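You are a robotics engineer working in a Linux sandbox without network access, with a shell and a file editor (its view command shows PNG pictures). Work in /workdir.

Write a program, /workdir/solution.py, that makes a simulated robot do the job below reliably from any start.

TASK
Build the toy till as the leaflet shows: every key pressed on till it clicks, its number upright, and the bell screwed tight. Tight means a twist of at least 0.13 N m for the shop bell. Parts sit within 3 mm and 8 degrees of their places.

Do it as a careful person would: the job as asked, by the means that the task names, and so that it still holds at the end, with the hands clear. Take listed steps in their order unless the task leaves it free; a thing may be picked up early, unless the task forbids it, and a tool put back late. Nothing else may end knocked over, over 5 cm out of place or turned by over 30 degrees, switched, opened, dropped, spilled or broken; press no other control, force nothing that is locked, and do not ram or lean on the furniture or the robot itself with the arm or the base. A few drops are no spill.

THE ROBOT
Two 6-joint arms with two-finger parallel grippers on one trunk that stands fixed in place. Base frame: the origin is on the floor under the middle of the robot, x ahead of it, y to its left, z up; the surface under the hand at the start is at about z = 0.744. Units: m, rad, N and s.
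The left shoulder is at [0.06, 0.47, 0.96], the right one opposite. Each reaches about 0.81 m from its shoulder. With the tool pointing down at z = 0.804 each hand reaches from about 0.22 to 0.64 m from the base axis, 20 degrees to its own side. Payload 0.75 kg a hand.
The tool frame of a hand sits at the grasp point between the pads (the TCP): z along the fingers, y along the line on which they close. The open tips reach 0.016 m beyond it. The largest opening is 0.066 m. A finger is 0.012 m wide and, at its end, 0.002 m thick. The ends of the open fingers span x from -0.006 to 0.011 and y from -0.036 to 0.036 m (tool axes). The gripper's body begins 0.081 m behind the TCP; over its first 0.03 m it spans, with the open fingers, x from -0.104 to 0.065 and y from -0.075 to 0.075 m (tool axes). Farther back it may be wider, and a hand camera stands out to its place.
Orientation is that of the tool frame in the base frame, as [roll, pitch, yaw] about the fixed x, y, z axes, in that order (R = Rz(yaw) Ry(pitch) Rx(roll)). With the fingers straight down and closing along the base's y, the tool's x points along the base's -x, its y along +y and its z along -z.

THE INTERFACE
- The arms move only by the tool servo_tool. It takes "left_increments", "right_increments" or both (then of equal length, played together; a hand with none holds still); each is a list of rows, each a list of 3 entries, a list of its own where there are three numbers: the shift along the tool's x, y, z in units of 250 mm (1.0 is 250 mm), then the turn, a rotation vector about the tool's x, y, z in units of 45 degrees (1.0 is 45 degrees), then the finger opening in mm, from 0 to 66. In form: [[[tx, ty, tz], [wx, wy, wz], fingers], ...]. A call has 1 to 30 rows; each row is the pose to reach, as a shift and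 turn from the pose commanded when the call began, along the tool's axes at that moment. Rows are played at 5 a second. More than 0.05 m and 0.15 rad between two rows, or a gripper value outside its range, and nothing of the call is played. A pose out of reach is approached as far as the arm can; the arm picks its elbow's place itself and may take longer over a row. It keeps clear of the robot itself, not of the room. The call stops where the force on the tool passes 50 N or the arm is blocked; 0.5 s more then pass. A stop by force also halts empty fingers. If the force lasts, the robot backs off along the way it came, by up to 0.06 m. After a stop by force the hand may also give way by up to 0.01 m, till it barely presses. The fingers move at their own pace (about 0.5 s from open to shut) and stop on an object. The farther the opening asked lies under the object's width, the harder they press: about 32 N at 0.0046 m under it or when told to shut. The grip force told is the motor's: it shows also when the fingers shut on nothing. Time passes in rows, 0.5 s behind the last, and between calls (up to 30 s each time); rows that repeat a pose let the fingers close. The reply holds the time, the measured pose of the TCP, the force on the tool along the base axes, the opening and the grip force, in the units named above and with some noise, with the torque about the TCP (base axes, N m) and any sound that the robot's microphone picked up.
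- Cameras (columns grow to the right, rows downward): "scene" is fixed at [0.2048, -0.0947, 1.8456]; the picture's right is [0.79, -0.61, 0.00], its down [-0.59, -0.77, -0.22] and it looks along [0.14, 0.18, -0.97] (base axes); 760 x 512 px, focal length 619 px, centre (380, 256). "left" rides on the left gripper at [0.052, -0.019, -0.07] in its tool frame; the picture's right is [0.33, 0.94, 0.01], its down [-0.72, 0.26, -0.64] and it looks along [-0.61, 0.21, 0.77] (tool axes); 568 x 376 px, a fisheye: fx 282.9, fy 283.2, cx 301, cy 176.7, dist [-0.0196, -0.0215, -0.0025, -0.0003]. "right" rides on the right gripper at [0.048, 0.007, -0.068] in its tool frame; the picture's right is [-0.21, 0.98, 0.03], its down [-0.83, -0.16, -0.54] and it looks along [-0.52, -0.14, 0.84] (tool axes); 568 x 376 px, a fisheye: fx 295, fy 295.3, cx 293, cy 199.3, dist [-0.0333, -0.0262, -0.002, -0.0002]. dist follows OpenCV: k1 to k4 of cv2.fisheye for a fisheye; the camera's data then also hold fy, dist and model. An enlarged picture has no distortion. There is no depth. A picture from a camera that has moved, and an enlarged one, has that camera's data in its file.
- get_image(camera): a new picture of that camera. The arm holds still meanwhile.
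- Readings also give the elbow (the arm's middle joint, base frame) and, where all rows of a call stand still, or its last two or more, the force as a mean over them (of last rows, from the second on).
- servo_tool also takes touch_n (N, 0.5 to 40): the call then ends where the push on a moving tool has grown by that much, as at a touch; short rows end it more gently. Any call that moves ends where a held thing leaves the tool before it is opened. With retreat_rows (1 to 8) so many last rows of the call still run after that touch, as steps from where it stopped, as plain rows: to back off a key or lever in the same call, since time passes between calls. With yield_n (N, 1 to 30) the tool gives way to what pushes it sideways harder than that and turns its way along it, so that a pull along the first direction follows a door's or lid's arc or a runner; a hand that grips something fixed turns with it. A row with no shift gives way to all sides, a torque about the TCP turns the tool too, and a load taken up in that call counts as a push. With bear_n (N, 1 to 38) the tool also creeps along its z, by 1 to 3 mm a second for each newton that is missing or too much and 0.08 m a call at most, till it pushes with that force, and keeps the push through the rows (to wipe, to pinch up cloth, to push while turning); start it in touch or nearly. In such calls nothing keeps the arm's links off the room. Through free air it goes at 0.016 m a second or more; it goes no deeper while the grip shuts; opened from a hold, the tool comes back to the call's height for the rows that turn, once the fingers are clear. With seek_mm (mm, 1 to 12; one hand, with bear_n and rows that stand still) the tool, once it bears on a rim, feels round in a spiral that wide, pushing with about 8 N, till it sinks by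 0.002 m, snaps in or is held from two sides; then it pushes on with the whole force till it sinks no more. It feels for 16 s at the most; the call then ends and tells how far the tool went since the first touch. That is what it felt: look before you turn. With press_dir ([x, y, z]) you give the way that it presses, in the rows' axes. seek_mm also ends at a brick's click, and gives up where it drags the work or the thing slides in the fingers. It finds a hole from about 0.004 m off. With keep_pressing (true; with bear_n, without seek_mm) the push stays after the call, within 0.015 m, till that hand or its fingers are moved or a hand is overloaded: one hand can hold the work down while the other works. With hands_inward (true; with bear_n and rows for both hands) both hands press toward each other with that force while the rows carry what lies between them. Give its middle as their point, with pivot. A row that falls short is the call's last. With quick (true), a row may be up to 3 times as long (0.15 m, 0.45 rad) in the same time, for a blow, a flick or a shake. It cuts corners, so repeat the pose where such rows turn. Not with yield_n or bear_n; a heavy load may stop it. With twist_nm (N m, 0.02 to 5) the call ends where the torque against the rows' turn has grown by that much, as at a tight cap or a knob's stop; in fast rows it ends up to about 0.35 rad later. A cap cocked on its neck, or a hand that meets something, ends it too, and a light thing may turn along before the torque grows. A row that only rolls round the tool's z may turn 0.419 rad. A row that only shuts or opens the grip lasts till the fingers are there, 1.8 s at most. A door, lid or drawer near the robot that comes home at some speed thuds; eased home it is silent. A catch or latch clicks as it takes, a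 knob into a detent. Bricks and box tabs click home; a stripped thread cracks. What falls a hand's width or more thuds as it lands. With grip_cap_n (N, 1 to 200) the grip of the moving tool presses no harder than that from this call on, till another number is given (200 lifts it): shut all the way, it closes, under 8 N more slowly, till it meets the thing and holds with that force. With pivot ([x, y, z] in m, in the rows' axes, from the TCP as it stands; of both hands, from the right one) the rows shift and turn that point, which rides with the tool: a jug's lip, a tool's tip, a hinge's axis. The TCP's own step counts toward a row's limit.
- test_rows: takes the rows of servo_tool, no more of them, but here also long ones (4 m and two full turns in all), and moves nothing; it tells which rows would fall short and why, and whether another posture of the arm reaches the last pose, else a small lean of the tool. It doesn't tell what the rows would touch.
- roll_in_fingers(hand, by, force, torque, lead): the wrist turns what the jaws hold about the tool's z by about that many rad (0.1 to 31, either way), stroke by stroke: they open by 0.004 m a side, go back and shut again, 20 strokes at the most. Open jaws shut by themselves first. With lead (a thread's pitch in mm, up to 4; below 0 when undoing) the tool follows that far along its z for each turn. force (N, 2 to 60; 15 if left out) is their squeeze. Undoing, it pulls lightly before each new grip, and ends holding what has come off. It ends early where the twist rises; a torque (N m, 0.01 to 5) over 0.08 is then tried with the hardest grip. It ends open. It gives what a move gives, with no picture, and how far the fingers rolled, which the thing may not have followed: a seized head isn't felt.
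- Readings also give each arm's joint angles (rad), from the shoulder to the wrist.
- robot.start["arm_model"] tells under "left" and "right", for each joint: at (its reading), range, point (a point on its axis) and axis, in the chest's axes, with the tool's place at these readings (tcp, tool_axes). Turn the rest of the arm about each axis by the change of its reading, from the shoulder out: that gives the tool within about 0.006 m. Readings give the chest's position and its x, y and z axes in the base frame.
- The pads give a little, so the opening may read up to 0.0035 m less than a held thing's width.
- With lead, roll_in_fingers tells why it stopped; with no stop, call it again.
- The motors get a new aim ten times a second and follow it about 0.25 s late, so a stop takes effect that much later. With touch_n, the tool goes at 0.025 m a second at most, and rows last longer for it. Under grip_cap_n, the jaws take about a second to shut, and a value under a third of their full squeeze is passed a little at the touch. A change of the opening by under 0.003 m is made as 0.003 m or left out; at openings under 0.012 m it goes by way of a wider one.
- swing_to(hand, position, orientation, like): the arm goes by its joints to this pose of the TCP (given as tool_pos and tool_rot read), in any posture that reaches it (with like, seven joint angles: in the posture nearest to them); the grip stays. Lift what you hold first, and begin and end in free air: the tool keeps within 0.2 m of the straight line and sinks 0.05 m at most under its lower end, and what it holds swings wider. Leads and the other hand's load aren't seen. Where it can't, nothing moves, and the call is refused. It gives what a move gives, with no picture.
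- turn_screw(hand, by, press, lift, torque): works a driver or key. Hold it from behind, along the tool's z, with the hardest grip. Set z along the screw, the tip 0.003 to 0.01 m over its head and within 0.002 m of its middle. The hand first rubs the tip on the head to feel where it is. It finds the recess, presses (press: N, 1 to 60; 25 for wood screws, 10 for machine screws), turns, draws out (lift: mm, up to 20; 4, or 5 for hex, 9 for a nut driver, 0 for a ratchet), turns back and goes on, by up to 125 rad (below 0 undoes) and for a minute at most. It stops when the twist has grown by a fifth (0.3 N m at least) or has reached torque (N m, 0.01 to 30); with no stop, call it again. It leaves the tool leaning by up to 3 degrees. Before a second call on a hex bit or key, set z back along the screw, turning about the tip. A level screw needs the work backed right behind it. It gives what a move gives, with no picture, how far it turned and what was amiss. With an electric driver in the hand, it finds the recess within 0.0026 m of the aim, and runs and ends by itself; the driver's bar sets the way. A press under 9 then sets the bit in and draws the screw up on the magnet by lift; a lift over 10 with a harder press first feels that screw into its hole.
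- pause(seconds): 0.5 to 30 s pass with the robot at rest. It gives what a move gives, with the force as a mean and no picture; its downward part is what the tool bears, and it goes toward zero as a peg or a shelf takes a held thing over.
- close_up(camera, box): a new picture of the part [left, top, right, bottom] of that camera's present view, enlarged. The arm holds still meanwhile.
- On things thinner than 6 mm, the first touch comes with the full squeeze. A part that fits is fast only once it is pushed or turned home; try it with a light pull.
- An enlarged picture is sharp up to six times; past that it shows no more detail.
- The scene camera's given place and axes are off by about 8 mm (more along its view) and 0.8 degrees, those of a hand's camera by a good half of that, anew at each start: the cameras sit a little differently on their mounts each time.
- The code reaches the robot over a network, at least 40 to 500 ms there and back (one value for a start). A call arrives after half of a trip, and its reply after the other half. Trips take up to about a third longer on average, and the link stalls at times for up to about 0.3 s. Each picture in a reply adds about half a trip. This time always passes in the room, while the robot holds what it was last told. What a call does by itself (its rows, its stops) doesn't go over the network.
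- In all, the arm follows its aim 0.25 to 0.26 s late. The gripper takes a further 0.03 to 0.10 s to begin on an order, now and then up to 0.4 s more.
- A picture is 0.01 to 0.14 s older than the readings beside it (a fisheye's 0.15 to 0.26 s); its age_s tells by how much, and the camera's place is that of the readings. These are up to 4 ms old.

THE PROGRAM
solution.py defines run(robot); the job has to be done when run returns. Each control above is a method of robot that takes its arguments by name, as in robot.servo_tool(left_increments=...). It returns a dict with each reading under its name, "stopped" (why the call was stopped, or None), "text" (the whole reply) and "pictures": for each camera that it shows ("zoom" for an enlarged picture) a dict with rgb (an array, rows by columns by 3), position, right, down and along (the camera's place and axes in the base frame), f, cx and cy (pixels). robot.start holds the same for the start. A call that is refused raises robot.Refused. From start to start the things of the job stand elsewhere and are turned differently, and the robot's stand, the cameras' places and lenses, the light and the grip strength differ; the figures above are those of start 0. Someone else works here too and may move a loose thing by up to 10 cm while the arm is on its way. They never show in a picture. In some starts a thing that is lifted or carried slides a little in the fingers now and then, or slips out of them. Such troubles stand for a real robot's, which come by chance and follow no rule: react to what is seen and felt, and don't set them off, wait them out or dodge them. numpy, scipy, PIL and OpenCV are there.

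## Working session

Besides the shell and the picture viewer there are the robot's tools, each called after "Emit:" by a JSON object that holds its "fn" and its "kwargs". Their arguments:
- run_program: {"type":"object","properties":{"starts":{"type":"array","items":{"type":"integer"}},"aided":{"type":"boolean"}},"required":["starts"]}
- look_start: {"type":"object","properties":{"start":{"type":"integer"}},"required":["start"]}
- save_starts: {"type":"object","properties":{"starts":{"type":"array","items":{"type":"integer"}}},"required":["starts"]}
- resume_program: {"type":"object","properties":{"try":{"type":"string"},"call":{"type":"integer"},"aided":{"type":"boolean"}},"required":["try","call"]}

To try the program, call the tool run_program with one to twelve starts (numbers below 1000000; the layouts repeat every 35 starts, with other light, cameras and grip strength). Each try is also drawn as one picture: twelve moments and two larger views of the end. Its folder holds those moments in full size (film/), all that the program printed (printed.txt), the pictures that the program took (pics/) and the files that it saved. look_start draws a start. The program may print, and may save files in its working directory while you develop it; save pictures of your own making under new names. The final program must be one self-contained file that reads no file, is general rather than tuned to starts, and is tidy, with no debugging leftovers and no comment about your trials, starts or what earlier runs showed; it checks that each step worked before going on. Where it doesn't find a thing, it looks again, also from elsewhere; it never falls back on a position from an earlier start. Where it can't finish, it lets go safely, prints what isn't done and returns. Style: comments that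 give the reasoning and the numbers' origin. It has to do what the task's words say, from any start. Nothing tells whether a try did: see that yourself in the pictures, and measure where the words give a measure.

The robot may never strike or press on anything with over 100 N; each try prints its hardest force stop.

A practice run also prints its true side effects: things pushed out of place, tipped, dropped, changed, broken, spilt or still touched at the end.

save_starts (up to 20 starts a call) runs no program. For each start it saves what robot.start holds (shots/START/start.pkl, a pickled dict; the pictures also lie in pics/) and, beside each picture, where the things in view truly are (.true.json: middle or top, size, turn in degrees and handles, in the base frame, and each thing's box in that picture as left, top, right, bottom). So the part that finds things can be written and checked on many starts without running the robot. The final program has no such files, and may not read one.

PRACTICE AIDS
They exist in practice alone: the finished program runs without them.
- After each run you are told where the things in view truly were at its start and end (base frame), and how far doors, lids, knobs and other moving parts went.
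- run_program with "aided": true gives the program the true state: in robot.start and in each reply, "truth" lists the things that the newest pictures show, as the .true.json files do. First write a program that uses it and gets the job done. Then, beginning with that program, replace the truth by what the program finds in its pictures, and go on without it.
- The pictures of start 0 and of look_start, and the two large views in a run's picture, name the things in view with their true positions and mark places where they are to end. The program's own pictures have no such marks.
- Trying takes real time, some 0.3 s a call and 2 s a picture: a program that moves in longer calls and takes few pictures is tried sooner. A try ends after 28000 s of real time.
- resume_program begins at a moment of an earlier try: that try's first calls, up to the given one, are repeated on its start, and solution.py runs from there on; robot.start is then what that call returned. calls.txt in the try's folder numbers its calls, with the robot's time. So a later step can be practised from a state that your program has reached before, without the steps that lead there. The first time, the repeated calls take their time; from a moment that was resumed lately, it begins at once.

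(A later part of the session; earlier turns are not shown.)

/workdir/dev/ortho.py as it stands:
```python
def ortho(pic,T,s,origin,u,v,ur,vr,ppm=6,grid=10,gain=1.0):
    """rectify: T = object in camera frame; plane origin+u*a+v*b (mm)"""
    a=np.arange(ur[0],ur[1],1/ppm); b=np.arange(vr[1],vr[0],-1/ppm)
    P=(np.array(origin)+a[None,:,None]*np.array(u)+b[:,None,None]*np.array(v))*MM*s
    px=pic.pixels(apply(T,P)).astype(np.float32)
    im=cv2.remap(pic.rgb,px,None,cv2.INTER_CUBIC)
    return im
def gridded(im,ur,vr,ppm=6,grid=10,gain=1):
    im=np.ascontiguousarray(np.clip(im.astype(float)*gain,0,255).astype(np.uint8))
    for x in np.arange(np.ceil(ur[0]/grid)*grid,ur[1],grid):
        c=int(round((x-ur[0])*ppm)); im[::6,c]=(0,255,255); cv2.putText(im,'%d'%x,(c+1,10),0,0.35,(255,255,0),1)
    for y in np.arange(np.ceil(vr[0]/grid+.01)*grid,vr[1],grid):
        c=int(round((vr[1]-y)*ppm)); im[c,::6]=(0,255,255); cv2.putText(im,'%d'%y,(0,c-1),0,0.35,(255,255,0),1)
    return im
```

```bash
cd /workdir && cat src/d_kin.py src/e_arm.py; cat dev/t_plan.py; cat dev/devtail.py; cat dev/build.sh; cat dev/sub.py
```

```text
# ---------------------------------------------------------------- kinematics and calibration

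MOVING = [0, 1, 3, 4, 5, 6]          # the third of the seven joint readings is a fixed dummy
AXIS = [2, 1, 1, 2, 1, 2]            # each joint's axis in its own link's frame
# Well inside the joints' ranges, and clear of the straight wrist, where the posture may flip.
LOW = np.array([-2.0, -1.2, 0.25, -1.9, 0.2, -2.9])
HIGH = np.array([2.0, 1.212, 2.75, 1.9, 2.10, 2.9])


class Chain:
    """One arm's kinematics, from the robot's own model, with the errors found by calibration."""

    def __init__(self, start, hand):
        model = start["arm_model"][hand]
        shoulder, elbow, wrist = (np.array(model["point"][i]) for i in (1, 3, 5))
        self.shoulder = shoulder + start["chest position"]
        self.sign = np.where(np.array(AXIS) == 2, np.sign(model["axis"][0][2]), 1)
        self.upper, self.fore, self.hand = norm(elbow - shoulder), norm(wrist - elbow), norm(model["tcp"] - wrist)
        self.crank = np.arctan2(np.cross(model["axis"][1], [0, 0, 1]) @ (elbow - shoulder), (elbow - shoulder)[2]) - model["at"][1]
        self.lens = {k: v for k, v in start["pictures"][hand].items() if k != "rgb"}
        self.frame_size = start["pictures"][hand]["rgb"].shape[1::-1]
        self.told_mount = self.mount = inv(told_pose(start, hand)) @ told_camera(self.lens)
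        self.offsets = np.zeros(6)

    def links(self, q):
        steps = [self.shoulder, (0, 0, 0), self.upper * np.array([np.sin(self.crank), 0, np.cos(self.crank)]),
                 (0, 0, self.fore), (0, 0, 0), (0, 0, self.hand)]
        joints = [pose(p, turn(np.eye(3)[axis] * a)) for p, axis, a in zip(steps, AXIS, q)]
        return list(itertools.accumulate(joints, np.matmul))

    def fk(self, q):
        return self.links(q)[-1]

    def jacobian(self, q, point=None):
        links = self.links(q)
        axes = np.array([T[:3, axis] for T, axis in zip(links, AXIS)])
        places = np.array([T[:3, 3] for T in links])
        return np.vstack([np.cross(axes, (places[-1] if point is None else point) - places).T, axes.T])

    def ik_many(self, poses, spare=0.0):
        """Elbow-up joint angles for an array of tool poses, and which of them are within reach."""
        w = poses[:, :3, 3] - self.hand * poses[:, :3, 2] - self.shoulder
        a, b, d = self.upper, self.fore, norm(w)
        q0 = np.arctan2(w[:, 1], w[:, 0])
        q1 = (np.arctan2(norm(w[:, :2]), w[:, 2]) - self.crank
              - np.arccos(np.clip((a * a + d * d - b * b) / (2 * a * d), -1, 1)))
        q2 = np.pi + self.crank - np.arccos(np.clip((a * a + b * b - d * d) / (2 * a * b), -1, 1))
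        # The rows of the tool's rotation, taken back through the waist's turn and the forearm's pitch.
        c0, s0, c, s = (f(angle)[:, None] for angle in (q0, q1 + q2) for f in (np.cos, np.sin))
        x, y, z = poses[:, :3, :3].transpose(1, 0, 2)
        x, y = c0 * x + s0 * y, c0 * y - s0 * x
        x, z = c * x - s * z, s * x + c * z
        q = np.c_[q0, q1, q2, np.arctan2(y[:, 2], x[:, 2]), np.arccos(np.clip(z[:, 2], -1, 1)), np.arctan2(z[:, 1], -z[:, 0])]
        return q, (d < a + b - 6 * MM - spare) & np.all((q > LOW + 5 * spare) & (q < HIGH - 5 * spare), 1)

    def ik(self, T, spare=0.0):
        q, ok = self.ik_many(T[None], spare)
        return q[0] if ok[0] else None


def told_pose(reply, hand):
    return pose(reply[hand + "_tool_pos"], Rotation.from_euler("xyz", reply[hand + "_tool_rot"]).as_matrix())


def told_camera(data):
    return pose(data["position"], Rotation.from_matrix(np.c_[data["right"], data["down"], data["along"]]).as_matrix())


def calibrate(chains, sightings, finger_views, till):
    """Finds the joint offsets, the cameras' mounts, the kit's scale and the till's pose.

    sightings: (hand, joint readings, Fit of the till at scale 1); finger_views: hand -> Fit of the tool.
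    """
    def whitener(fit, shift, angle):
        covariance = np.linalg.inv(fit.information + np.eye(6)) + np.diag([shift ** 2] * 3 + [angle ** 2] * 3)
        return np.linalg.inv(np.linalg.cholesky(covariance))

    # Play in the gears adds about 0.6 mm and 2.5 mrad that no constant offset explains.
    seen = [(hand, q, fit.T, whitener(fit, 0.6 * MM, 0.0025)) for hand, q, fit in sightings]
    fingers = [(hand, fit.T, whitener(fit, 0.2 * MM, 0.004)) for hand, fit in finger_views.items()]
    spread = np.r_[np.tile([0.05] * 6 + [0.006] * 3 + [0.007] * 3, 2), 0.1, 0.1, 0.015, 0.3, 0.06]

    def unpack(x):
        arms = {hand: (x[12 * k:12 * k + 6], nudge(chains[hand].told_mount, x[12 * k + 6:12 * k + 12]))
                for k, hand in enumerate(HANDS)}
        return arms, nudge(till, np.r_[x[24:27], 0, 0, x[27]]), 1 + x[28]

    def misses(x):
        arms, T, scale = unpack(x)
        out = [x / spread]
        for hand, q, view, white in seen:
            camera = chains[hand].fk(q + arms[hand][0]) @ arms[hand][1]
            out.append(white @ step_to(T, camera @ pose(view[:3, 3] * scale, view[:3, :3])))
        out += [white @ step_to(np.eye(4), arms[hand][1] @ view) for hand, view, white in fingers]
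        return np.concatenate(out)

    x = np.zeros(len(spread))
    for _ in range(4):
        r = misses(x)
        J = np.array([(misses(x + d) - r) / 1e-6 for d in np.eye(len(x)) * 1e-6]).T
        x -= np.linalg.lstsq(J, r)[0]
    arms, T, scale = unpack(x)
    for hand in HANDS:
        chains[hand].offsets, chains[hand].mount = arms[hand]
    return T, scale, np.sqrt(np.mean(misses(x) ** 2))


# ---------------------------------------------------------------- moving an arm

OPEN = 66 * MM
REST = np.array([0, -0.35, 1.95, 0, 1.35, 0])        # folded up over its own side, clear of the other arm
STIFFNESS = np.array([43, 265, 227, 78, 37, 20])     # of the joints, in N m per rad
DOWN = np.diag([-1.0, 1, -1])        # fingers down, camera on the robot's side


class Arm:
    """Drives one arm in joint space. q is where the motors are; adding the offsets gives the true angles."""

    def __init__(self, robot, hand):
        self.robot, self.hand, self.chain = robot, hand, Chain(robot.start, hand)
        self.heard, self.other = "", None            # the sounds of its calls; the other arm
        self.read(robot.start)
        self.aim, self.aim_known, self.opening = self.q.copy(), False, OPEN
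        self.part = self.held = None                 # what it holds, and that part's pose in the tool's frame
        self.span, self.origin = 0.0, None           # the fingers' gap when they took it, and where it lay
        self.load = 0.0                              # the weight borne, in N
        # A joint rests short of its aim by sag * lever + friction * direction + drift (rad); all are learnt on the way.
        self.habit = np.array([[0, 5, 0], [42, 12, 0], [38, 6.5, 0], [0, 2.7, 0], [0, 2.2, 0], [0, 3.5, 0]]) * 1e-3
        self.doubt = np.array([np.diag([s, f, 0]) for s, f in zip([0, 12, 12, 10, 10, 0], [2, 4, 3, 1.5, 1.5, 2])]) ** 2 * 1e-6

    def read(self, reply):
        self.reply = reply
        self.q = self.chain.ik_many(told_pose(reply, self.hand)[None])[0][0]
        self.gap = reply[self.hand + "_finger_gap"]
        self.heard += "".join(line for line in reply["text"].splitlines() if line.startswith("heard"))
        return reply

    @property
    def angles(self):
        return self.q + self.chain.offsets

    @property
    def tool(self):
        return self.chain.fk(self.angles)

    @property
    def holding(self):
        return self.part is not None and self.gap > self.span / 2

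    def hull(self, opening):
        """Points on the fingers, the gripper and its camera, in the tool's frame."""
        finger = FINGER_POINTS + [0, opening / 2, 0]
        return np.vstack([finger, finger * [1, -1, 1], GRIPPER_POINTS, CAMERA_POINTS + self.chain.mount[:3, 3]])

    def near(self, T):
        """Joint angles for the pose; where it is out of reach, for one drawn back toward the rest pose."""
        step = step_to(T, self.chain.fk(np.r_[self.chain.ik_many(T[None])[0][0, 0], REST[1:]])) * [1, 1, 1, 0, 0, 0]
        angles, ok = self.chain.ik_many(np.array([nudge(T, step * s) for s in np.linspace(0, 0.5, 26)]), -4 * MM)
        return angles[ok.argmax()].clip(LOW - 0.02, HIGH + 0.02)

    def strain(self, poses, spare):
        """How ill each tool pose suits the arm: 0 is easy; infinite where it, or 4 cm over it, is out of reach."""
        q, ok = self.chain.ik_many(poses, spare)
        above = poses.copy()
        above[:, 2, 3] += 0.04
        ok &= self.chain.ik_many(above, spare - 2 * MM)[1]
        straightness = (0.48 / np.maximum(q[:, 2] - self.chain.crank, 0.1)) ** 4          # a stretched arm aims badly
        return np.where(ok, np.sum(((2 * q - LOW - HIGH) / (HIGH - LOW)) ** 6, 1) * 0.5 + 0.02 * q[:, 5] ** 2 + straightness, np.inf)

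    def levers(self, q):
        """How fast the arm's weight, taken to sit in the wrist, rises with each joint (m per rad)."""
        return self.chain.jacobian(q, apply(self.chain.fk(q), [0, 0, -0.13]))[2]

    def lead(self, q, direction):
        lead = self.habit[:, 0] * self.levers(q) + self.habit[:, 1] * direction + self.habit[:, 2]
        return lead + self.load * self.chain.jacobian(q)[2] / STIFFNESS if self.load else lead

    def beyond(self, force):
        """How far past their angles the soft joints must be aimed for the fingertips to press with this force."""
        return self.chain.jacobian(self.angles, apply(self.tool, FINGERTIP))[:3].T @ force / STIFFNESS

    def learn(self, direction):
        """One step of a Kalman filter for each joint that has moved freely in a known direction."""
        features = np.c_[self.levers(self.q), direction, np.ones(6)]
        fading = np.array([1, 1, 0.85])
        for j in np.flatnonzero(np.abs(direction) > 0.99):
            self.habit[j] *= fading
            self.doubt[j] = self.doubt[j] * np.outer(fading, fading) + np.diag([0.0003, 0.0002, 0.0016]) ** 2
            gain = self.doubt[j] @ features[j]
            gain /= features[j] @ gain + 0.003 ** 2
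            self.habit[j] += gain * np.clip(self.aim[j] - self.q[j] - self.habit[j] @ features[j], -0.012, 0.012)
            self.doubt[j] -= np.outer(gain, features[j] @ self.doubt[j])

    def rows(self, aims):
        back = inv(self.chain.fk(self.aim))
        steps = [back @ self.chain.fk(aim) for aim in aims]
        return [[list(D[:3, 3] / 0.25), list(turn_of(D) / (45 * DEG)), float(self.opening / MM)] for D in steps]

    def play(self, aims, **options):
        """Sends joint aims as rows, in calls that turn less than half a turn. Tells why it stopped, if it did."""
        pairs, aims = zip([self.aim, *aims], aims), []
        for a, b in pairs:                           # a row may go 0.05 m and 0.15 rad, a quick one three times as far
            step = step_to(self.chain.fk(a), self.chain.fk(b)) / (3 if options.get("quick") else 1)
            aims += list(np.linspace(a, b, 2 + int(max(norm(step[:3]) / 0.045, norm(step[3:]) / 0.14)))[1:])
        while aims:
            turned = np.cumsum(np.abs(np.diff([self.aim] + aims[:30], axis=0)).sum(1))
            count = max(1, np.searchsorted(turned, 3.0))
            part, aims = aims[:count], aims[count:]
            reply = self.read(self.robot.servo_tool(**{self.hand + "_increments": self.rows(part)}, **options))
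            self.aim = np.array(part[-1])
            self.aim_known &= "out of reach" not in reply["text"]
            if reply["stopped"]:
                self.lose_aim()
                return reply["stopped"]
        return None

    def lose_aim(self):
        """After a stop the robot has changed both arms' aims by itself; the next swing sets one anew."""
        for arm in (self, self.other):
            arm.aim, arm.aim_known = arm.q + arm.lead(arm.q, 0), False

    def check(self, stopped):
        if stopped:
            raise Trouble(f"the {self.hand} arm was stopped: {stopped}")

    def swing(self, angles):
        q = angles - self.chain.offsets
        aim = q + self.lead(q, np.clip((q - self.q) / 0.005, -1, 1))
        T = self.chain.fk(aim)
        try:
            reply = self.read(self.robot.swing_to(
                hand=self.hand, position=list(T[:3, 3]), like=list(np.insert(aim * self.chain.sign, 2, 0)),
                orientation=list(Rotation.from_matrix(T[:3, :3]).as_euler("xyz"))))
        except self.robot.Refused:
            self.check(self.follow([[angles]], 0.1))
            return
        self.aim, self.aim_known = aim, True
        if reply["stopped"]:
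            self.lose_aim()

    def paced(self, qs, speed):
        """Motor angles, row by row, along a path: at up to speed m/s, easing in and out, and resting at its end."""
        tools = [self.chain.fk(q) for q in qs]
        steps = np.array([step_to(A, B) for A, B in zip(tools, tools[1:])])
        turned = np.maximum(norm(steps[:, 3:]), np.abs(np.diff(qs, axis=0)).max(1))
        way = np.r_[0, np.cumsum(np.maximum(norm(steps[:, :3]), 0.18 * turned) + 1e-9)]
        count = int(np.ceil(way[-1] / (0.2 * speed))) + 2
        pace = np.minimum(1, np.minimum(np.arange(1, count + 1) / 2, (np.arange(count, 0, -1) - 0.5) / 3))
        marks = way[-1] * np.r_[np.cumsum(pace) / pace.sum(), 1]
        return np.array([np.interp(marks, way, column) for column in qs.T]).T

    def follow(self, legs, speed=0.3, learn=True, push=None, **options):
        """Goes along legs, each a list of true joint angles, leading sag and friction.

        With push, a force in N, the fingertips then press with that force for a moment and ease off again.
        """
        aims, first, last, direction = [], self.q, self.q, np.zeros(6)
        for leg in legs:
            first, qs = last, np.vstack([last, leg - self.chain.offsets])
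            if leg is legs[-1] or np.ptp(qs, axis=0).max() > 0.005:
                for q in self.paced(qs, speed):
                    direction, last = np.clip(direction + (q - last) / 0.002, -1, 1), q
                    aims.append(q + self.lead(q, direction))
        if push is not None:
            aims += [aims[-1] + self.beyond(push) * share for share in (0.35, 0.7, 1, 1, 0.4, 0, 0)]
        stopped = self.play(aims, quick=speed > 0.1, **options)
        if learn and push is None and not stopped and self.aim_known and not self.load:
            self.learn(direction * (np.abs(last - first) > 0.015))
        return stopped

    def line(self, T, speed=0.1, **options):
        """Takes the tool straight to the true pose T."""
        step = step_to(self.tool, T)
        shares = np.linspace(0, 1, 2 + int(norm(step[:3]) / 0.01))[1:]
        angles, ok = self.chain.ik_many(np.array([nudge(self.tool, step * s) for s in shares]), -4 * MM)
        if not ok.all():
            raise Trouble(f"the {self.hand} hand can't reach that far")
        return self.follow([angles], speed, **options)

    def rise(self, by, speed=0.08):
        """Draws the tool straight up, as far as the arm's reach allows."""
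        self.check(self.follow([[self.near(raised(self.tool, dz)) for dz in np.linspace(0, by, 6)[1:]]], speed))

    def trim(self, T):
        """One small move of those joints that are off the true pose T; the others rest in the middle of their friction."""
        miss = self.chain.ik_many(T[None])[0][0] - self.angles
        effect = np.abs(miss) * np.maximum(norm(self.chain.jacobian(self.q)[:3].T), 0.05)
        direction = np.sign(miss) * (effect > 0.4 * MM)
        aim = self.q + miss * np.abs(direction) + self.lead(self.q, direction)
        self.check(self.play([self.aim + (aim - self.aim) * s for s in (0.65, 1, 1)]))
        self.learn(direction)

    def grip(self, opening, rows=1, **options):
        self.opening = float(np.clip(opening, 0, OPEN))
        return self.play([self.aim] * rows, **options)

    def fingers(self):
        """The fingers as bodies in the camera's frame."""
        return [(FINGERS[side], inv(self.chain.mount) @ pose([0, side * self.gap / 2, 0])) for side in (1, -1)]

    def look(self, points):
        """An enlarged picture that holds these points of the room, as far as the camera sees them."""
        lens, size = self.chain.lens, np.array(self.chain.frame_size)
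        seen = apply(inv(self.tool @ self.chain.mount), points)
        angle = np.minimum(np.arctan2(norm(seen[:, :2]), seen[:, 2]), 52 * DEG)
        bent = angle * (1 + angle[:, None] ** [2, 4, 6, 8] @ lens["dist"])
        px = unit(seen[:, :2] + 1e-9) * bent[:, None] * lens["f"] + [lens["cx"], lens["cy"]]
        low, high = np.clip(px.min(0), 0, size - 60), np.clip(px.max(0), 60, size)
        box = [int(v) for v in (*low, *np.maximum(high, low + 60))]
        data = self.robot.close_up(camera=self.hand, box=box)["pictures"]["zoom"]
        self.q = self.chain.ik_many((told_camera(data) @ inv(self.chain.told_mount))[None])[0][0]
        return Picture(data, self.tool @ self.chain.mount, self.fingers())

    def look_at(self, point, radius):
        camera = self.tool @ self.chain.mount
        across = np.linalg.svd([point - camera[:3, 3]])[2][1:]
        return self.look(point + circle(radius, 0, count=12)[:, :2] @ across)
exec(open('/workdir/dev/common.py').read())
for run in sorted(glob.glob('/workdir/runs/03[56]_*')):
    r=run.split('/')[-1]
    if not glob.glob(run+'/cp/*'): continue
    c=cell_at(r)
    if any(c.parts[n].pose is None for n in SLOTS): print(r,'no coins'); continue
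    t0=time.time(); S,C=c.sites(); note=lambda *a: a[0]=='till_move' and globals().update(TM=a); arm,k,leg=c.till_move(S,C); P=[p for p in c.pieces if p.pose is not None]; msg=[]
    for p in sorted(filter(c.in_the_way,P),key=lambda p:-p.pose[1,3]):
        try: p.pose=c.plan(p,True)[3]; msg.append(p.name)
        except Trouble as e: msg.append('!'+p.name)
    msg.append('| left'); msg+=[p.name for p in P if c.in_the_way(p)]; msg.append('|')
    passed = np.maximum(c.heights([c.till]), c.clutter)[stamp(np.zeros(GRID, np.uint8), c.swept(), 1) > 0]; msg.append('%.0f|'%(1e3*(passed.max()-c.table)))
    c.put(c.till,c.site); c.route=[c.site]
    for p in P:
        try:
            for i in range(5):
                a,w,tool,stop=c.plan(p)
                if stop is None: break
                p.pose=stop
            if i: msg.append(f'{p.name}+{i}')
        except Trouble as e: msg.append('!'+p.name)
        p.pose=c.seat_of(p)
        if p.name=='drawer': c.poke(p,(0,-82,12),[p.pose,c.till.pose@p.place])
        p.pose=c.till.pose@p.place; p.on=c.till
    print(r[-2:],'%.0f %.0f'%(C[0],TM[1]),len(leg),arm.hand[0],_fmt(c.site)[1:-6],'%.1fs'%(time.time()-t0),*msg)

# ======== development harness (never part of the final program)
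import pickle as _pk, time as _tm, os as _os, traceback as _tb
_ST={'n':0,'t':0,'fits':0}
def _fmt(v):
    if isinstance(v,np.ndarray) and v.shape==(4,4): return '<%.1f %.1f %.1f y%.1f t%.1f>'%(*(v[:3,3]*1e3),yaw_of(v)/DEG if v[2,2]>-0.5 else np.arctan2(v[1,0],v[0,0])/DEG,np.arccos(np.clip(v[2,2],-1,1))/DEG)
    if isinstance(v,(np.ndarray,list,tuple)): return '['+' '.join(_fmt(x) for x in v)+']'
    if isinstance(v,(float,np.floating)): return '%.3g'%v if abs(v)>=10 else '%.2g'%round(v,2)
    return str(v)
def note(*a):
    with open('notes.txt','a') as f: print('#%d %.0fs'%(_ST['n'],_ST['t']),*[_fmt(v) for v in a],file=f)
class _Rec:
    def __init__(s,r): s._r=r; s.start=r.start; s.Refused=r.Refused
    def __getattr__(s,name):
        def call(**k):
            r=getattr(s._r,name)(**k); _ST['n']+=1; _ST['t']=r.get('t',_ST['t'])
            with open('calls.pkl','ab') as f: _pk.dump((_ST['n'],name,k,{a:b for a,b in r.items() if a!='pictures'}),f)
            extra=[l for l in r['text'].split('\n') if not l.startswith(('t:','left_','right_','chest','left joints','right joints','stops so far'))]
            if name not in('close_up','get_image','test_rows') and (extra or r['stopped']): note('  REPLY',name,extra)
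            return r
        return call
_look=Arm.look
def _look2(self,points):
    pic=_look(self,points); pic.n=_ST['n']
    d={k:v for k,v in pic.__dict__.items() if k in('pose','f','centre','n')}
    d.update(hand=self.hand,q=self.q,gap=self.gap,mount=self.chain.mount,file=max((f for f in _os.listdir('pics') if f.endswith('zoom.png')),key=lambda f:int(f.split('_')[0])) if _os.path.isdir('pics') and any(f.endswith('zoom.png') for f in _os.listdir('pics')) else None)
    if d['file'] is None: d['png']=cv2.imencode('.png',pic.rgb)[1]
    with open('looks.pkl','ab') as f: _pk.dump(d,f)
    return pic
Arm.look=_look2
_fit=fit_shape
def fit_shape(pic,solids,*a,**k):
    fit=_fit(pic,solids,*a,**k)
    if fit.found is not None and hasattr(pic,'n'):
        with open('fits.pkl','ab') as f: _pk.dump((pic.n,len(solids),fit.share,fit.T,pic.pixels(apply(fit.T,fit.found[0])).astype(np.float16),fit.found[4]),f)
    return fit
def _state(cell):
    return dict(cell={k:v for k,v in cell.__dict__.items() if k not in('robot','arms','parts')},start=_ST['start'],
        arms={h:({k:(v.name if k=='part' and v else v) for k,v in a.__dict__.items() if k not in('robot','chain','reply','other')},a.chain.__dict__) for h,a in cell.arms.items()},
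        parts={n:{**{k:getattr(p,k) for k in('pose','score','clicked','done')},'on':p.on and p.on.name} for n,p in cell.parts.items()})
def checkpoint(cell,tag):
    import zlib
    _os.makedirs('cp',exist_ok=True); open('cp/%d.pkl'%_ST['n'],'wb').write(zlib.compress(_pk.dumps(_state(cell)),1)); note('CHECKPOINT',tag)
def restore(cls,robot,path):
    import zlib
    d=_pk.loads(zlib.decompress(open(path,'rb').read())); st=d['start']; now=robot.start; robot.start=_ST['start']=st
    for p in st['pictures'].values(): p['rgb']=np.zeros(p['shape'],np.uint8)
    c=cls(robot); c.__dict__.update(d['cell']); c.parts=kit(c.scale); _ST['n']=int(path.split('/')[-1][:-4])
    for n,v in d['parts'].items(): c.parts[n].__dict__.update(v); c.parts[n].on=c.parts.get(v.get('on'))
    for h,(a,ch) in d['arms'].items():
        c.arms[h].__dict__.update(a); c.arms[h].chain.__dict__.update(ch); c.arms[h].part=c.parts.get(a['part'])
        if a['habit'].shape[1]==2: c.arms[h].habit=np.pad(a['habit'],((0,0),(0,1))); c.arms[h].doubt=np.pad(a['doubt'],((0,0),(0,1),(0,1)))
    for p in st['pictures'].values(): del p['rgb']
    if 'left_tool_pos' in now:
        for a in c.arms.values(): a.read(now)
    return c
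_run=run
def run(robot):
    t0=_tm.time(); c0=_tm.process_time()
    _ST['start']={**robot.start,'pictures':{c:{**{k:v for k,v in p.items() if k!='rgb'},'shape':p['rgb'].shape} for c,p in robot.start['pictures'].items()}}
    try: _run(_Rec(robot))
    except Exception: note(_tb.format_exc()); print('EXC',_tb.format_exc()[-100:])
    import resource; print('real %.0f s, cpu %.0f s, %d MB'%(_tm.time()-t0,_tm.process_time()-c0,resource.getrusage(0).ru_maxrss/1024))
#!/bin/bash
# usage: dev/build.sh [experiment.py]  -> solution.py with the dev harness
cd /workdir; cat src/[a-z]_*.py $1 dev/devtail.py > solution.py; python3 -c "import solution"
def sub(p,a,b):
    import glob; p=glob.glob('/workdir/src/'+p+'*')[0] if '/' not in p else p
    s=open(p).read(); assert s.count(a)==1,(p,a,s.count(a)); open(p,'w').write(s.replace(a,b))
def subdef(p,name,new):
    """replaces a def (function or method) by new text"""
    import glob,re; p=glob.glob('/workdir/src/'+p+'*')[0]; L=open(p).read().split('\n')
    i=[k for k,l in enumerate(L) if re.match(r'\s*def '+name+r'\(',l)]; assert len(i)==1,(name,i); i=i[0]
    ind=len(L[i])-len(L[i].lstrip()); j=i+1
    while j<len(L) and (not L[j].strip() or len(L[j])-len(L[j].lstrip())>ind): j+=1
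    while not L[j-1].strip(): j-=1
    L[i:j]=new.strip('\n').split('\n') if new else []
    if not new: del L[i]
    open(p,'w').write('\n'.join(L))
```

```bash
cd /workdir && cat src/g_cell.py; cat dev/common.py
```

```text
# ---------------------------------------------------------------- the work cell

def lookout(arm, target, distance, lean, spin, side=0.0):
    """The tool's pose that shows a point just beside the fingertips, from so far away.

    lean tips the fingers away from the shoulder, side tips them sideways, spin turns the wrist.
    """
    away = target - arm.chain.shoulder
    R = Rz(np.arctan2(away[1], away[0])) @ Ry(-lean) @ Rx(side) @ Rz(spin) @ DOWN
    camera = arm.chain.mount[:3, 3]
    return pose(target - R @ (camera + distance * unit([-0.25, -2 * camera[1], 1])), R)


CELL, CORNER, GRID = 2 * MM, np.array([-0.1, -0.9]), (550, 900)      # the map of the table: a cell's size, origin, cells
LOOKOUTS = [(x, y) for k, y in enumerate((0.53, 0.32, 0.11)) for x in (0.29, 0.47, 0.65)[::(-1) ** k]]
ROBOT = [block(None, 560, 1300, 0, 832, 0, -100)] + [block(None, 190, 190, 0, 1030, 60, 50, y) for y in (-470, 470)]


def cells_of(points):
    index = np.clip(np.rint((points[..., :2] - CORNER) / CELL).astype(int), 0, np.array(GRID) - 1)
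    return index[..., 0], index[..., 1]


def disc(radius):
    return cv2.getStructuringElement(cv2.MORPH_ELLIPSE, (2 * round(radius / CELL) + 1,) * 2)


def stamp(grid, points, value):
    """Fills the cells under the convex hull of the points."""
    cv2.fillConvexPoly(grid, cv2.convexHull(np.int32(np.stack(cells_of(points)[::-1], -1))), float(value))
    return grid


class Cell:
    """What is known of the table, the till and the parts, and the means to look at them."""

    def __init__(self, robot):
        self.robot = robot
        self.arms = {hand: Arm(robot, hand) for hand in HANDS}
        self.arms["left"].other, self.arms["right"].other = self.arms["right"], self.arms["left"]
        self.table, self.scale = 0.744, 1.0          # the task's rough height, until measured
        self.parts, self.busy = {}, None
        self.floor = self.clutter = None             # maps: where there is table; how high other things stand

    @property
    def till(self):
        return self.parts["till"]

    @property
    def pieces(self):
        return list(self.parts.values())[2:]

    def put(self, carrier, T):
        """Notes a new pose of a thing, and of what rides on it."""
        for part in self.pieces:
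            if part.on is carrier:
                part.pose = T @ inv(carrier.pose) @ part.pose
        carrier.pose = T

    def astray(self, part):
        """Whether a part lies loose on the till, where it may lean on a stem."""
        return part.on is None and apply(part.pose, part.points)[:, 2].min() > self.table + 0.03

    def bodies(self, but=(), seen_from=np.eye(4)):
        return [(p.solids, inv(seen_from) @ p.pose) for p in self.parts.values() if p.pose is not None and p not in but]

    def hiding(self, pic, but):
        return pic.fingers + self.bodies(but, pic.pose)

    def heights(self, but=()):
        """The map of the highest known thing over each cell."""
        grid = np.full(GRID, self.table, np.float32)
        pieces = [apply(T, solid.points) for solids, T in self.bodies(but) + [(ROBOT, np.eye(4))] for solid in solids]
        for points in sorted(pieces, key=lambda p: p[:, 2].max()):
            stamp(grid, points, points[:, 2].max())
        return grid

    def travel(self, arm, target, speed=0.3):
        """Takes the tool, with what it holds, to a pose: by the lowest arch that clears everything."""
        if self.busy not in (None, arm.hand):
            other = self.arms[self.busy]
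            self.travel(other, other.chain.fk(REST))
        self.busy = arm.hand
        if not arm.aim_known:
            arm.swing(arm.near(raised(arm.tool, 0.01)))
        points = np.vstack([arm.hull(arm.gap)] + ([apply(arm.held, edge_points(arm.part.solids[:1]))] if arm.part else []))
        heights = cv2.dilate(np.maximum(self.heights([arm.part]), self.clutter), disc(8 * MM))
        ends, best = (arm.tool, target), (np.inf, None)
        for rise in np.arange(0, 0.27, 0.03):
            top = min(T[2, 3] for T in ends) + rise
            stops = [arm.angles] + [arm.near(raised(T, max(0, top - T[2, 3]))) for T in ends] + [arm.near(target)]
            path = np.vstack([np.linspace(a, b, 2 + int(np.abs(a - b).max() / 0.04)) for a, b in zip(stops, stops[1:])])
            clouds = np.array([apply(arm.chain.fk(q), points) for q in path])
            dips = np.maximum(heights[cells_of(clouds)] + 15 * MM - clouds[..., 2], 0).sum(1)
            # Near its two ends the tool may be as close to things as it is at these.
            near_end = np.min([norm(clouds[..., :2] - clouds[k, :, :2]).max(1) for k in (0, -1)], 0) < 6 * MM
            best = min(best, (np.max(dips * ~near_end) + 0.01 * rise, stops), key=lambda b: b[0])
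            if best[0] <= 0.01 * rise:
                break
        arm.check(arm.follow([[stop] for stop in best[1][1:]], speed))

    def view_from(self, arm, point, distance, spin=0.0, side=0.0, lean=-10 * DEG):
        """Takes an empty hand to where it sees the point, leaning no more than its reach needs."""
        views = np.array([lookout(arm, point, distance, lean + more * DEG, spin, side) for more in range(0, 70, 4)])
        clouds = np.array([apply(T, arm.hull(OPEN)) for T in views])
        heights = cv2.dilate(np.maximum(self.heights(), self.clutter), disc(0.015))
        ok = arm.chain.ik_many(views, 0.01)[1] & np.all(clouds[..., 2] > heights[cells_of(clouds)] + 0.02, 1)
        if ok.any():
            arm.opening = OPEN
            self.travel(arm, views[ok][0])
        return ok.any()

    def nearest_arm(self, point):
        return min(self.arms.values(), key=lambda arm: norm(point - arm.chain.shoulder) - 0.1 * (arm.hand == self.busy))

    def built(self, pic):
        """The solids of the till and of the parts on it, in the till's frame.

        The drawer's front, and any side seen so aslant that it mirrors the table, would give false edges; they are masked.
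        """
        camera = (inv(self.till.pose) @ pic.pose)[:3, 3]
        masks = [mask.resized(self.scale) for mask in SIDES
                 if mask is SIDES[0] or 0 < (camera - mask.middle * self.scale)[:2] @ unit(mask.middle[:2]) < 0.4 * camera[2]]
        return self.till.solids + masks + [solid.moved(inv(self.till.pose) @ part.pose, part.name in STEMS)
                                           for part in self.pieces if part.on is self.till for solid in part.solids]

    def find_till_again(self):
        """Looks for the till from above, wherever about its last place it may now stand."""
        till = self.till
        for spin, arm in itertools.product((0, 60 * DEG), sorted(self.arms.values(), key=lambda a: a.hand != self.busy)):
            if self.view_from(arm, till.pose[:3, 3], 0.38, spin):
                pic = arm.look_at(till.pose[:3, 3], 0.27)
                T, share = settle(pic, self.built(pic), till.pose, pic.fingers, 0.012)
                if share < 0.8:
                    fit = find_till(pic, self.table, self.built(pic))
                    if fit.share > share:
                        T, share = settle(pic, self.built(pic), levelled(pic.pose @ fit.T, self.table), pic.fingers, 8 * MM)
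                note("find_till_again", share, T)
                if share > 0.7:
                    return self.put(till, T)
        raise Trouble("the till is not to be seen")

    def examine(self, arm, spot, level, length, candidates, fallen):
        """Takes a close picture of a spot, and notes a candidate that is seen there better than it was before."""
        if candidates[0].colour == "brown" and self.clutter[cells_of(spot)] > self.table + MM:
            return                                   # a wooden stand has a coin's colour, and edges enough
        pic = arm.look_at(spot, 1.6 * max(part.radius for part in candidates) + 0.015)
        unsure = [p for p in self.parts.values() if p.score < SURE or p.on in candidates]
        others = self.hiding(pic, unsure)
        score, T, part = identify(pic, spot, length, level, candidates, others, fallen, level > self.table)
        note("identify", spot, length, part.name, score)
        if part.name == "rack":                      # the rack counts as found when its coins are
            for coin, share, P in coins_in_rack(pic, self.parts, T, others) if score > 0.85 else ():
                if share > coin.score and coin.on is not self.till:
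                    coin.pose, coin.score, coin.on, part.pose = P, share, part, T
            part.score = min(self.parts[name].score for name in SLOTS)
        elif score >= SURE or score > part.score and not any(overlap(apply(T, 0.8 * part.points), apply(P, solids[0].points))
                                                             for solids, P in self.bodies(unsure + [self.till] * int(level > self.table))):
            part.pose, part.score, part.on = T, score, None

    def look_round(self, arm, point, wanted, fallen=False):
        """Takes a wide picture, and a closer one of each patch in it that may be a wanted part."""
        view = Overview(arm.look_at(point, 0.18), self.table)
        for colour in ("yellow", "blue", "green", "wood", "brown", "grey", "chrome"):
            open_ = [part for part in wanted if part.score < SURE]
            for pixel, length in list(view.patches(colour, self.bodies(open_, view.pic.pose))):
                candidates = [part for part in open_ if part.colour == colour and part.score < SURE
                              and (1.2 if colour == "wood" else 0.4) * part.radius < length < 2 * part.radius + 0.025]
                if candidates:
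                    self.examine(arm, on_level(view.pic, pixel, self.table + 0.015), self.table, length, candidates, fallen)
        return view

    def comb(self, arm, view, part):
        """Tries the part's outline on everything unexplained on the table, and on all of its colour that has fallen on the till."""
        pic, others = view.pic, self.hiding(view.pic, [part])
        deck = apply(self.till.pose, np.mgrid[-96:97:16, -72:73:16, DECK + 4:DECK + 5].reshape(3, -1).T * MM * self.scale)
        alike = np.isin(view.tints, TINTS[part.colour]) & ~view.covered(self.hiding(pic, [part, self.till, self.parts["drawer"]]), 2)
        trials = [(pixel, self.table) for pixel in view.unexplained(others)]
        trials += [(pic.pixels(apply(inv(pic.pose), spot + 8 * MM * Z)), spot[2]) for spot in deck[view.shows(alike, deck + 8 * MM * Z)]]
        fits = [(*locate(pic, part, pixel, 0.015, level, part.rests, others, level > self.table), level) for pixel, level in trials]
        for T, share, level in sorted(fits, key=lambda f: -f[1])[:4]:
            if share > 0.6 and part.score < SURE:
                self.examine(arm, apply(T, part.middle), level, 2 * part.radius, [part], True)

    def find(self, part, near=None):
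        """Looks for a part: from several sides about a point, or about a doubtful sighting; else all over the table."""
        part.lose()
        wanted = [part]
        if part.name in SLOTS:
            wanted.append(self.parts["rack"])
            wanted[1].score = 0.0

        def look(point, *stance):
            arm = self.nearest_arm(point)
            if part.score < SURE and self.view_from(arm, point, *stance):
                view = self.look_round(arm, point, wanted, True)
                if part.pose is None and part.name != "drawer":          # its colour can't be missed
                    self.comb(arm, view, part)

        def circle_round(point):
            for distance, spin, side, lean in ((0.34, 0, 0, -10), (0.24, 70, 20, 10), (0.24, -70, -20, 10), (0.24, 150, 0, -15)):
                look(point if part.pose is None else part.pose[:3, 3], distance, spin * DEG, side * DEG, lean * DEG)

        points = [np.array([x, y * side, self.table]) for side in (1, -1) for x, y in LOOKOUTS]
        if near is not None:
            points.sort(key=lambda point: norm(point - near))
            circle_round(np.r_[near[:2], self.table])
        for point in points:
            best = part.score
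            if best < 0.6:
                look(point, 0.3, 40 * DEG)
                if part.score > best:
                    circle_round(point)
        note("find", part.name, part.score, part.pose)
        if part.pose is None:
            raise Trouble(f"the {part} is not to be found")

    def survey(self):
        """Looks over the whole table for the parts, for bare table, and for what else stands there."""
        self.clutter, views = np.full(GRID, self.table + 0.12, np.float32), []
        for arm in self.arms.values():
            for x, y in LOOKOUTS:
                point = np.array([x, y * np.sign(arm.chain.shoulder[1]), self.table])
                if self.view_from(arm, point, 0.38):
                    views.append(self.look_round(arm, point, [p for p in self.parts.values() if p.name not in SLOTS]))
                    views[-1].pic.forget()
        self.find_till_again()
        self.map_table(views)
        checkpoint(self, "surveyed")
        for part in self.pieces:
            if part.score < SURE:
                self.find(part, None if part.pose is None else part.pose[:3, 3])
        self.map_table(views)

    def map_table(self, views):
        """Table is where any view shows it. Wood, card and paper stand where none does, as high as no view sees past."""
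        shape = np.array(GRID) // 2
        ground = np.c_[CORNER + (np.indices(shape).reshape(2, -1).T + 0.25) * 2 * CELL, np.full(shape.prod(), self.table)]
        bare = np.any([view.shows(view.bare, ground) for view in views], 0)
        known = [view.covered(self.bodies((), view.pic.pose), 3) & ~view.hidden for view in views]
        stuff = ~bare & np.any([view.shows(view.stuff & ~mask, ground) for view, mask in zip(views, known)], 0)
        tops = np.full(stuff.sum(), 0.2)
        for level in (0.16, 0.12, 0.09, 0.07, 0.055, 0.04, 0.03, 0.02, 0.01):
            points = ground[stuff] + [0, 0, level]
            for view, mask in zip(views, known):
                tops[view.shows(view.bare | (mask & (level > 0.05)), points)] = level
        clutter = np.zeros(len(ground), np.float32)
        clutter[stuff] = tops
        clutter = cv2.morphologyEx(clutter.reshape(shape), cv2.MORPH_OPEN, np.ones((3, 3)))
        labels = cv2.connectedComponents(np.uint8(clutter > 0))[1]
        clutter[np.bincount(labels.ravel())[labels] * (2 * CELL) ** 2 < 0.042 ** 2] = 0         # smaller than any stand: glare, or a part
        self.clutter = np.float32(self.table) + clutter.repeat(2, 0).repeat(2, 1)
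        floor = np.uint8(bare.reshape(shape).repeat(2, 0).repeat(2, 1))
        for part in self.parts.values():
            if part.pose is not None:
                stamp(floor, apply(part.pose, part.points), 1)
        self.floor = (cv2.morphologyEx(floor, cv2.MORPH_CLOSE, disc(0.024)) > 0) & (self.clutter < self.table + MM)

    def first_sight(self, arm):
        """The till's fit from a high lookout over the middle of the table, or from beside that."""
        side = np.sign(arm.chain.shoulder[1])
        for x, y in ((0.5, 0), (0.5, -0.15 * side), (0.5, 0.15 * side), (0.6, 0), (0.35, 0)):
            for lean in np.arange(15, 60, 5) * DEG:
                angles = arm.chain.ik(lookout(arm, np.array([x, y, self.table]), 0.46, lean, 0), 0.01)
                if angles is not None:
                    arm.swing(angles)
                    pic = arm.look_at(np.array([x, y, self.table]), 0.36)
                    fit = find_till(pic, self.table)
                    if fit.share > 0.7:
                        return pic.pose @ fit.T
                    break
        raise Trouble("the till is not to be seen")

    def circle_till(self, arm):
        """Looks at the till from varied postures, and at the fingers. Gives the sightings, and the best fit of the fingers."""
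        till, sightings, fingers = self.first_sight(arm), [], Fit(None)
        for distance, lean, spin, side in ((0.38, 25, -120, 10), (0.25, 0, -70, -20), (0.36, 50, -25, 20), (0.25, 0, 0, 0),
                                           (0.40, 20, 35, -25), (0.25, 10, 80, 20), (0.30, 40, 130, -10)):
            middle = apply(till, [0, 0, DECK * MM])
            views = [lookout(arm, middle, distance, (lean + more) * DEG, spin * DEG, side * DEG) for more in range(0, 45, 5)]
            angles, ok = arm.chain.ik_many(np.array(views), 0.02)
            ok &= np.array([apply(T, FINGERTIP)[2] for T in views]) > self.table + 0.125
            if not ok.any():
                continue
            arm.follow([angles[ok][:1]])
            pic = arm.look(apply(till, TILL[0].points * 1.25))
            fit = Fit(inv(pic.pose) @ till)
            for reach, slack in ((0.05, 2 * MM), (0.012, MM), (0.003, 0.25 * MM)):
                fit = fit_shape(pic, TILL, fit.T, belief([0.03] * 3 + [0.1] * 3), reach, pic.fingers, slack)
            if fit.share < 0.75:
                fit = find_till(pic, till[2, 3])
            if fit.share > 0.75:
                sightings.append((arm.hand, arm.q, fit))
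                till = pic.pose @ fit.T
            if fingers.share < 0.97:
                fingers = max(self.see_fingers(arm), fingers, key=lambda f: f.share)
                arm.chain.mount = inv(fingers.T)
        arm.follow([[REST]])
        return sightings, fingers

    def measure_up(self):
        """Calibrates both arms on the till. Its views agree to a misfit of 1 or so, unless it has been moved between them."""
        chains = {hand: arm.chain for hand, arm in self.arms.items()}
        for allowed in (1.3, 1.8, 2.5):
            for arm in self.arms.values():
                arm.chain.offsets, arm.chain.mount = np.zeros(6), arm.chain.told_mount
                arm.swing(REST)
            sightings, fingers = zip(*map(self.circle_till, self.arms.values()))
            if min(map(len, sightings)) < 4 or min(fit.share for fit in fingers) < 0.85:
                continue
            hand, q, fit = sightings[-1][-1]
            till = levelled(chains[hand].fk(q) @ chains[hand].mount @ fit.T, self.table)
            till, scale, misfit = calibrate(chains, sum(sightings, []), dict(zip(HANDS, fingers)), till)
            note("calibrated", list(map(len, sightings)), scale, misfit, till, [c.offsets * 1e3 for c in chains.values()])
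            if misfit < allowed:
                self.parts, self.scale, self.table = kit(scale), scale, till[2, 3]
                self.till.pose, self.till.score = till, 1.0
                return
        raise Trouble("the cameras could not be calibrated")

    @staticmethod
    def see_fingers(arm):
        pic = arm.look_at(apply(arm.tool, FINGERTIP / 2), 0.058)
        solids = [s.moved(pose([0, side * arm.gap / 2, 0])) for side in (1, -1) for s in FINGERS[side]]
        fits = []
        for depth in (-9 * MM, 0, 9 * MM):           # only the short tips tell the depth, so start from several
            fit = Fit(inv(nudge(arm.chain.told_mount, [0, 0, depth, 0, 0, 0])))
            for reach, slack in ((0.015, MM), (0.003, 0.4 * MM), (0.001, 0.15 * MM)):
                guess = pose(fit.T[:3, 3], arm.chain.told_mount[:3, :3].T)
                fit = fit_shape(pic, solids, guess, belief([0.01] * 3 + [0.007] * 3), reach, slack=slack)
            fits.append(fit)
        return max(fits, key=lambda f: f.share)
import sys,time,glob; sys.path.insert(0,'/workdir/dev')
from ld import *
for f in sorted(glob.glob('/workdir/src/[a-y]_*.py'))+['/workdir/dev/ba.py']: exec(compile(open(f).read(),f,'exec'))
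np.set_printoptions(precision=1,suppress=True,linewidth=200)
def fing(ch,gap): return [(FINGERS[s],inv(ch.mount)@pose([0,s*gap/2,0])) for s in(1,-1)]
def calpic(p,CH):
    h=p['cam']; c=CH[h]; q=c.ik_many(toolT(p['last'],h)[None])[0][0]
    pic=Picture(p,c.fk(q+c.offsets)@c.mount); pic.others=fing(c,p['last'][h+'_finger_gap']); return pic
exec(open('/workdir/dev/ortho.py').read())
def note(*a): pass
def stream(path):
    out=[]
    with open(path,'rb') as f:
        while True:
            try: out.append(pickle.load(f))
            except EOFError: return out
def looks(run,lo=0,hi=10**9):
    out=[]
    for d in stream(f'/workdir/runs/{run}/looks.pkl'):
        if not lo<=d['n']<=hi: continue
        rgb=cv2.imdecode(d['png'],1) if d['file'] is None else np.ascontiguousarray(cv2.imread(f"/workdir/runs/{run}/pics/{d['file']}")[...,::-1])
        p=Picture(dict(rgb=rgb,f=d['f'],cx=d['centre'][0]+.5,cy=d['centre'][1]+.5),d['pose'],[(FINGERS[s],inv(d['mount'])@pose([0,s*d['gap']/2,0])) for s in(1,-1)])
        p.n,p.hand,p.q,p.gap,p.mount=d['n'],d['hand'],d['q'],d['gap'],d['mount']; out.append(p)
    return out
def start_of(run):
    st,d=pickle.load(open(sorted(glob.glob(f'/workdir/runs/{run}/cp/*.pkl'),key=lambda f:int(f.split('/')[-1][:-4]))[0],'rb'))
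    for p in st['pictures'].values(): p['rgb']=np.zeros(p['shape'],np.uint8)
    return st,d[1]
import json
NAMES={'till body':'till','cash insert':'drawer','display post':'post','price display':'display','paper roll':'roll','gold play coin':'gold','silver play coin':'silver','brown play coin':'brown',**{f'number {w} key':str(i) for i,w in enumerate('zero one two three four five six seven eight nine'.split())}}
def truth(s,till):
    T={NAMES[t['name']]:pose([*t['centre'][:2],t['foot_top_z'][0]],Rz(t['yaw']*DEG)) for t in json.load(open(glob.glob(f'/workdir/shots/{s}/pics/*scene.true.json')[0]))['things']}
    return {k:till@inv(T['till'])@v for k,v in T.items()}
class D(dict): __getattr__=dict.get
def adjust(make,par,O,free=None,its=9,reach=.008):
    """O: [pic,guess,scale,others,prior]"""
    for it in range(its):
        sl=(1.0 if it<its/3 else 0.5 if it<its*2/3 else 0.25)*MM; F=[]
        for pic,g,s,oth,pr in O:
            f=fit_shape(pic,[x.resized(s) for x in make(D(par))],g,pr,reach,oth,sl); f.guess,f.prior=g,pr; F.append(f)
        par,sd,r=bundle(lambda p:make(D(p)),par,free or list(par),[(o[0],f,o[2]) for o,f in zip(O,F) if f.share>.4],sig=0.7,slack=sl)
    print(round(r,2),' '.join(f'{k}={par[k]:.2f}({sd[k]:.2f})' for k in sd),np.round([f.share*100 for f in F]).astype(int))
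    return par,F
_t=open('/workdir/dev/devtail.py').read(); _pk=pickle; _ST={}
exec(_t[_t.index('def _fmt'):_t.index('def note')]+_t[_t.index('def restore'):_t.index('_run=run')])
def cell_at(run,n=None,cls=None):
    class R: start={}
    fs=sorted(glob.glob(f'/workdir/runs/{run}/cp/*.pkl'),key=lambda f:int(f.split('/')[-1][:-4]))
    return restore(cls or globals().get('Builder') or globals().get('Handler') or globals().get('Planner') or Cell,R(),fs[n or 0] if not n or n<20 else f'/workdir/runs/{run}/cp/{n}.pkl')
def mapimg(c):
    im=np.zeros(GRID+(3,),np.uint8); im[c.floor]=(90,90,90); im[c.clutter>c.table+MM]=(150,100,40)
    h=c.heights(); im[h>c.table+MM]=(60,120,220)
    if getattr(c,'site',None) is not None: cv2.polylines(im,[cv2.convexHull(np.int32(np.stack(cells_of(c.footprint(c.site))[::-1],-1)))],True,(255,255,0))
    im=np.ascontiguousarray(im[::-1,::-1])
    for p in c.parts.values():
        if p.pose is not None: i,j=cells_of(p.pose[:3,3]); cv2.putText(im,p.name[:3],(int(GRID[1]-j-3),int(GRID[0]-i+3)),0,0.35,(255,255,255))
    return im[60:430,130:770]
```

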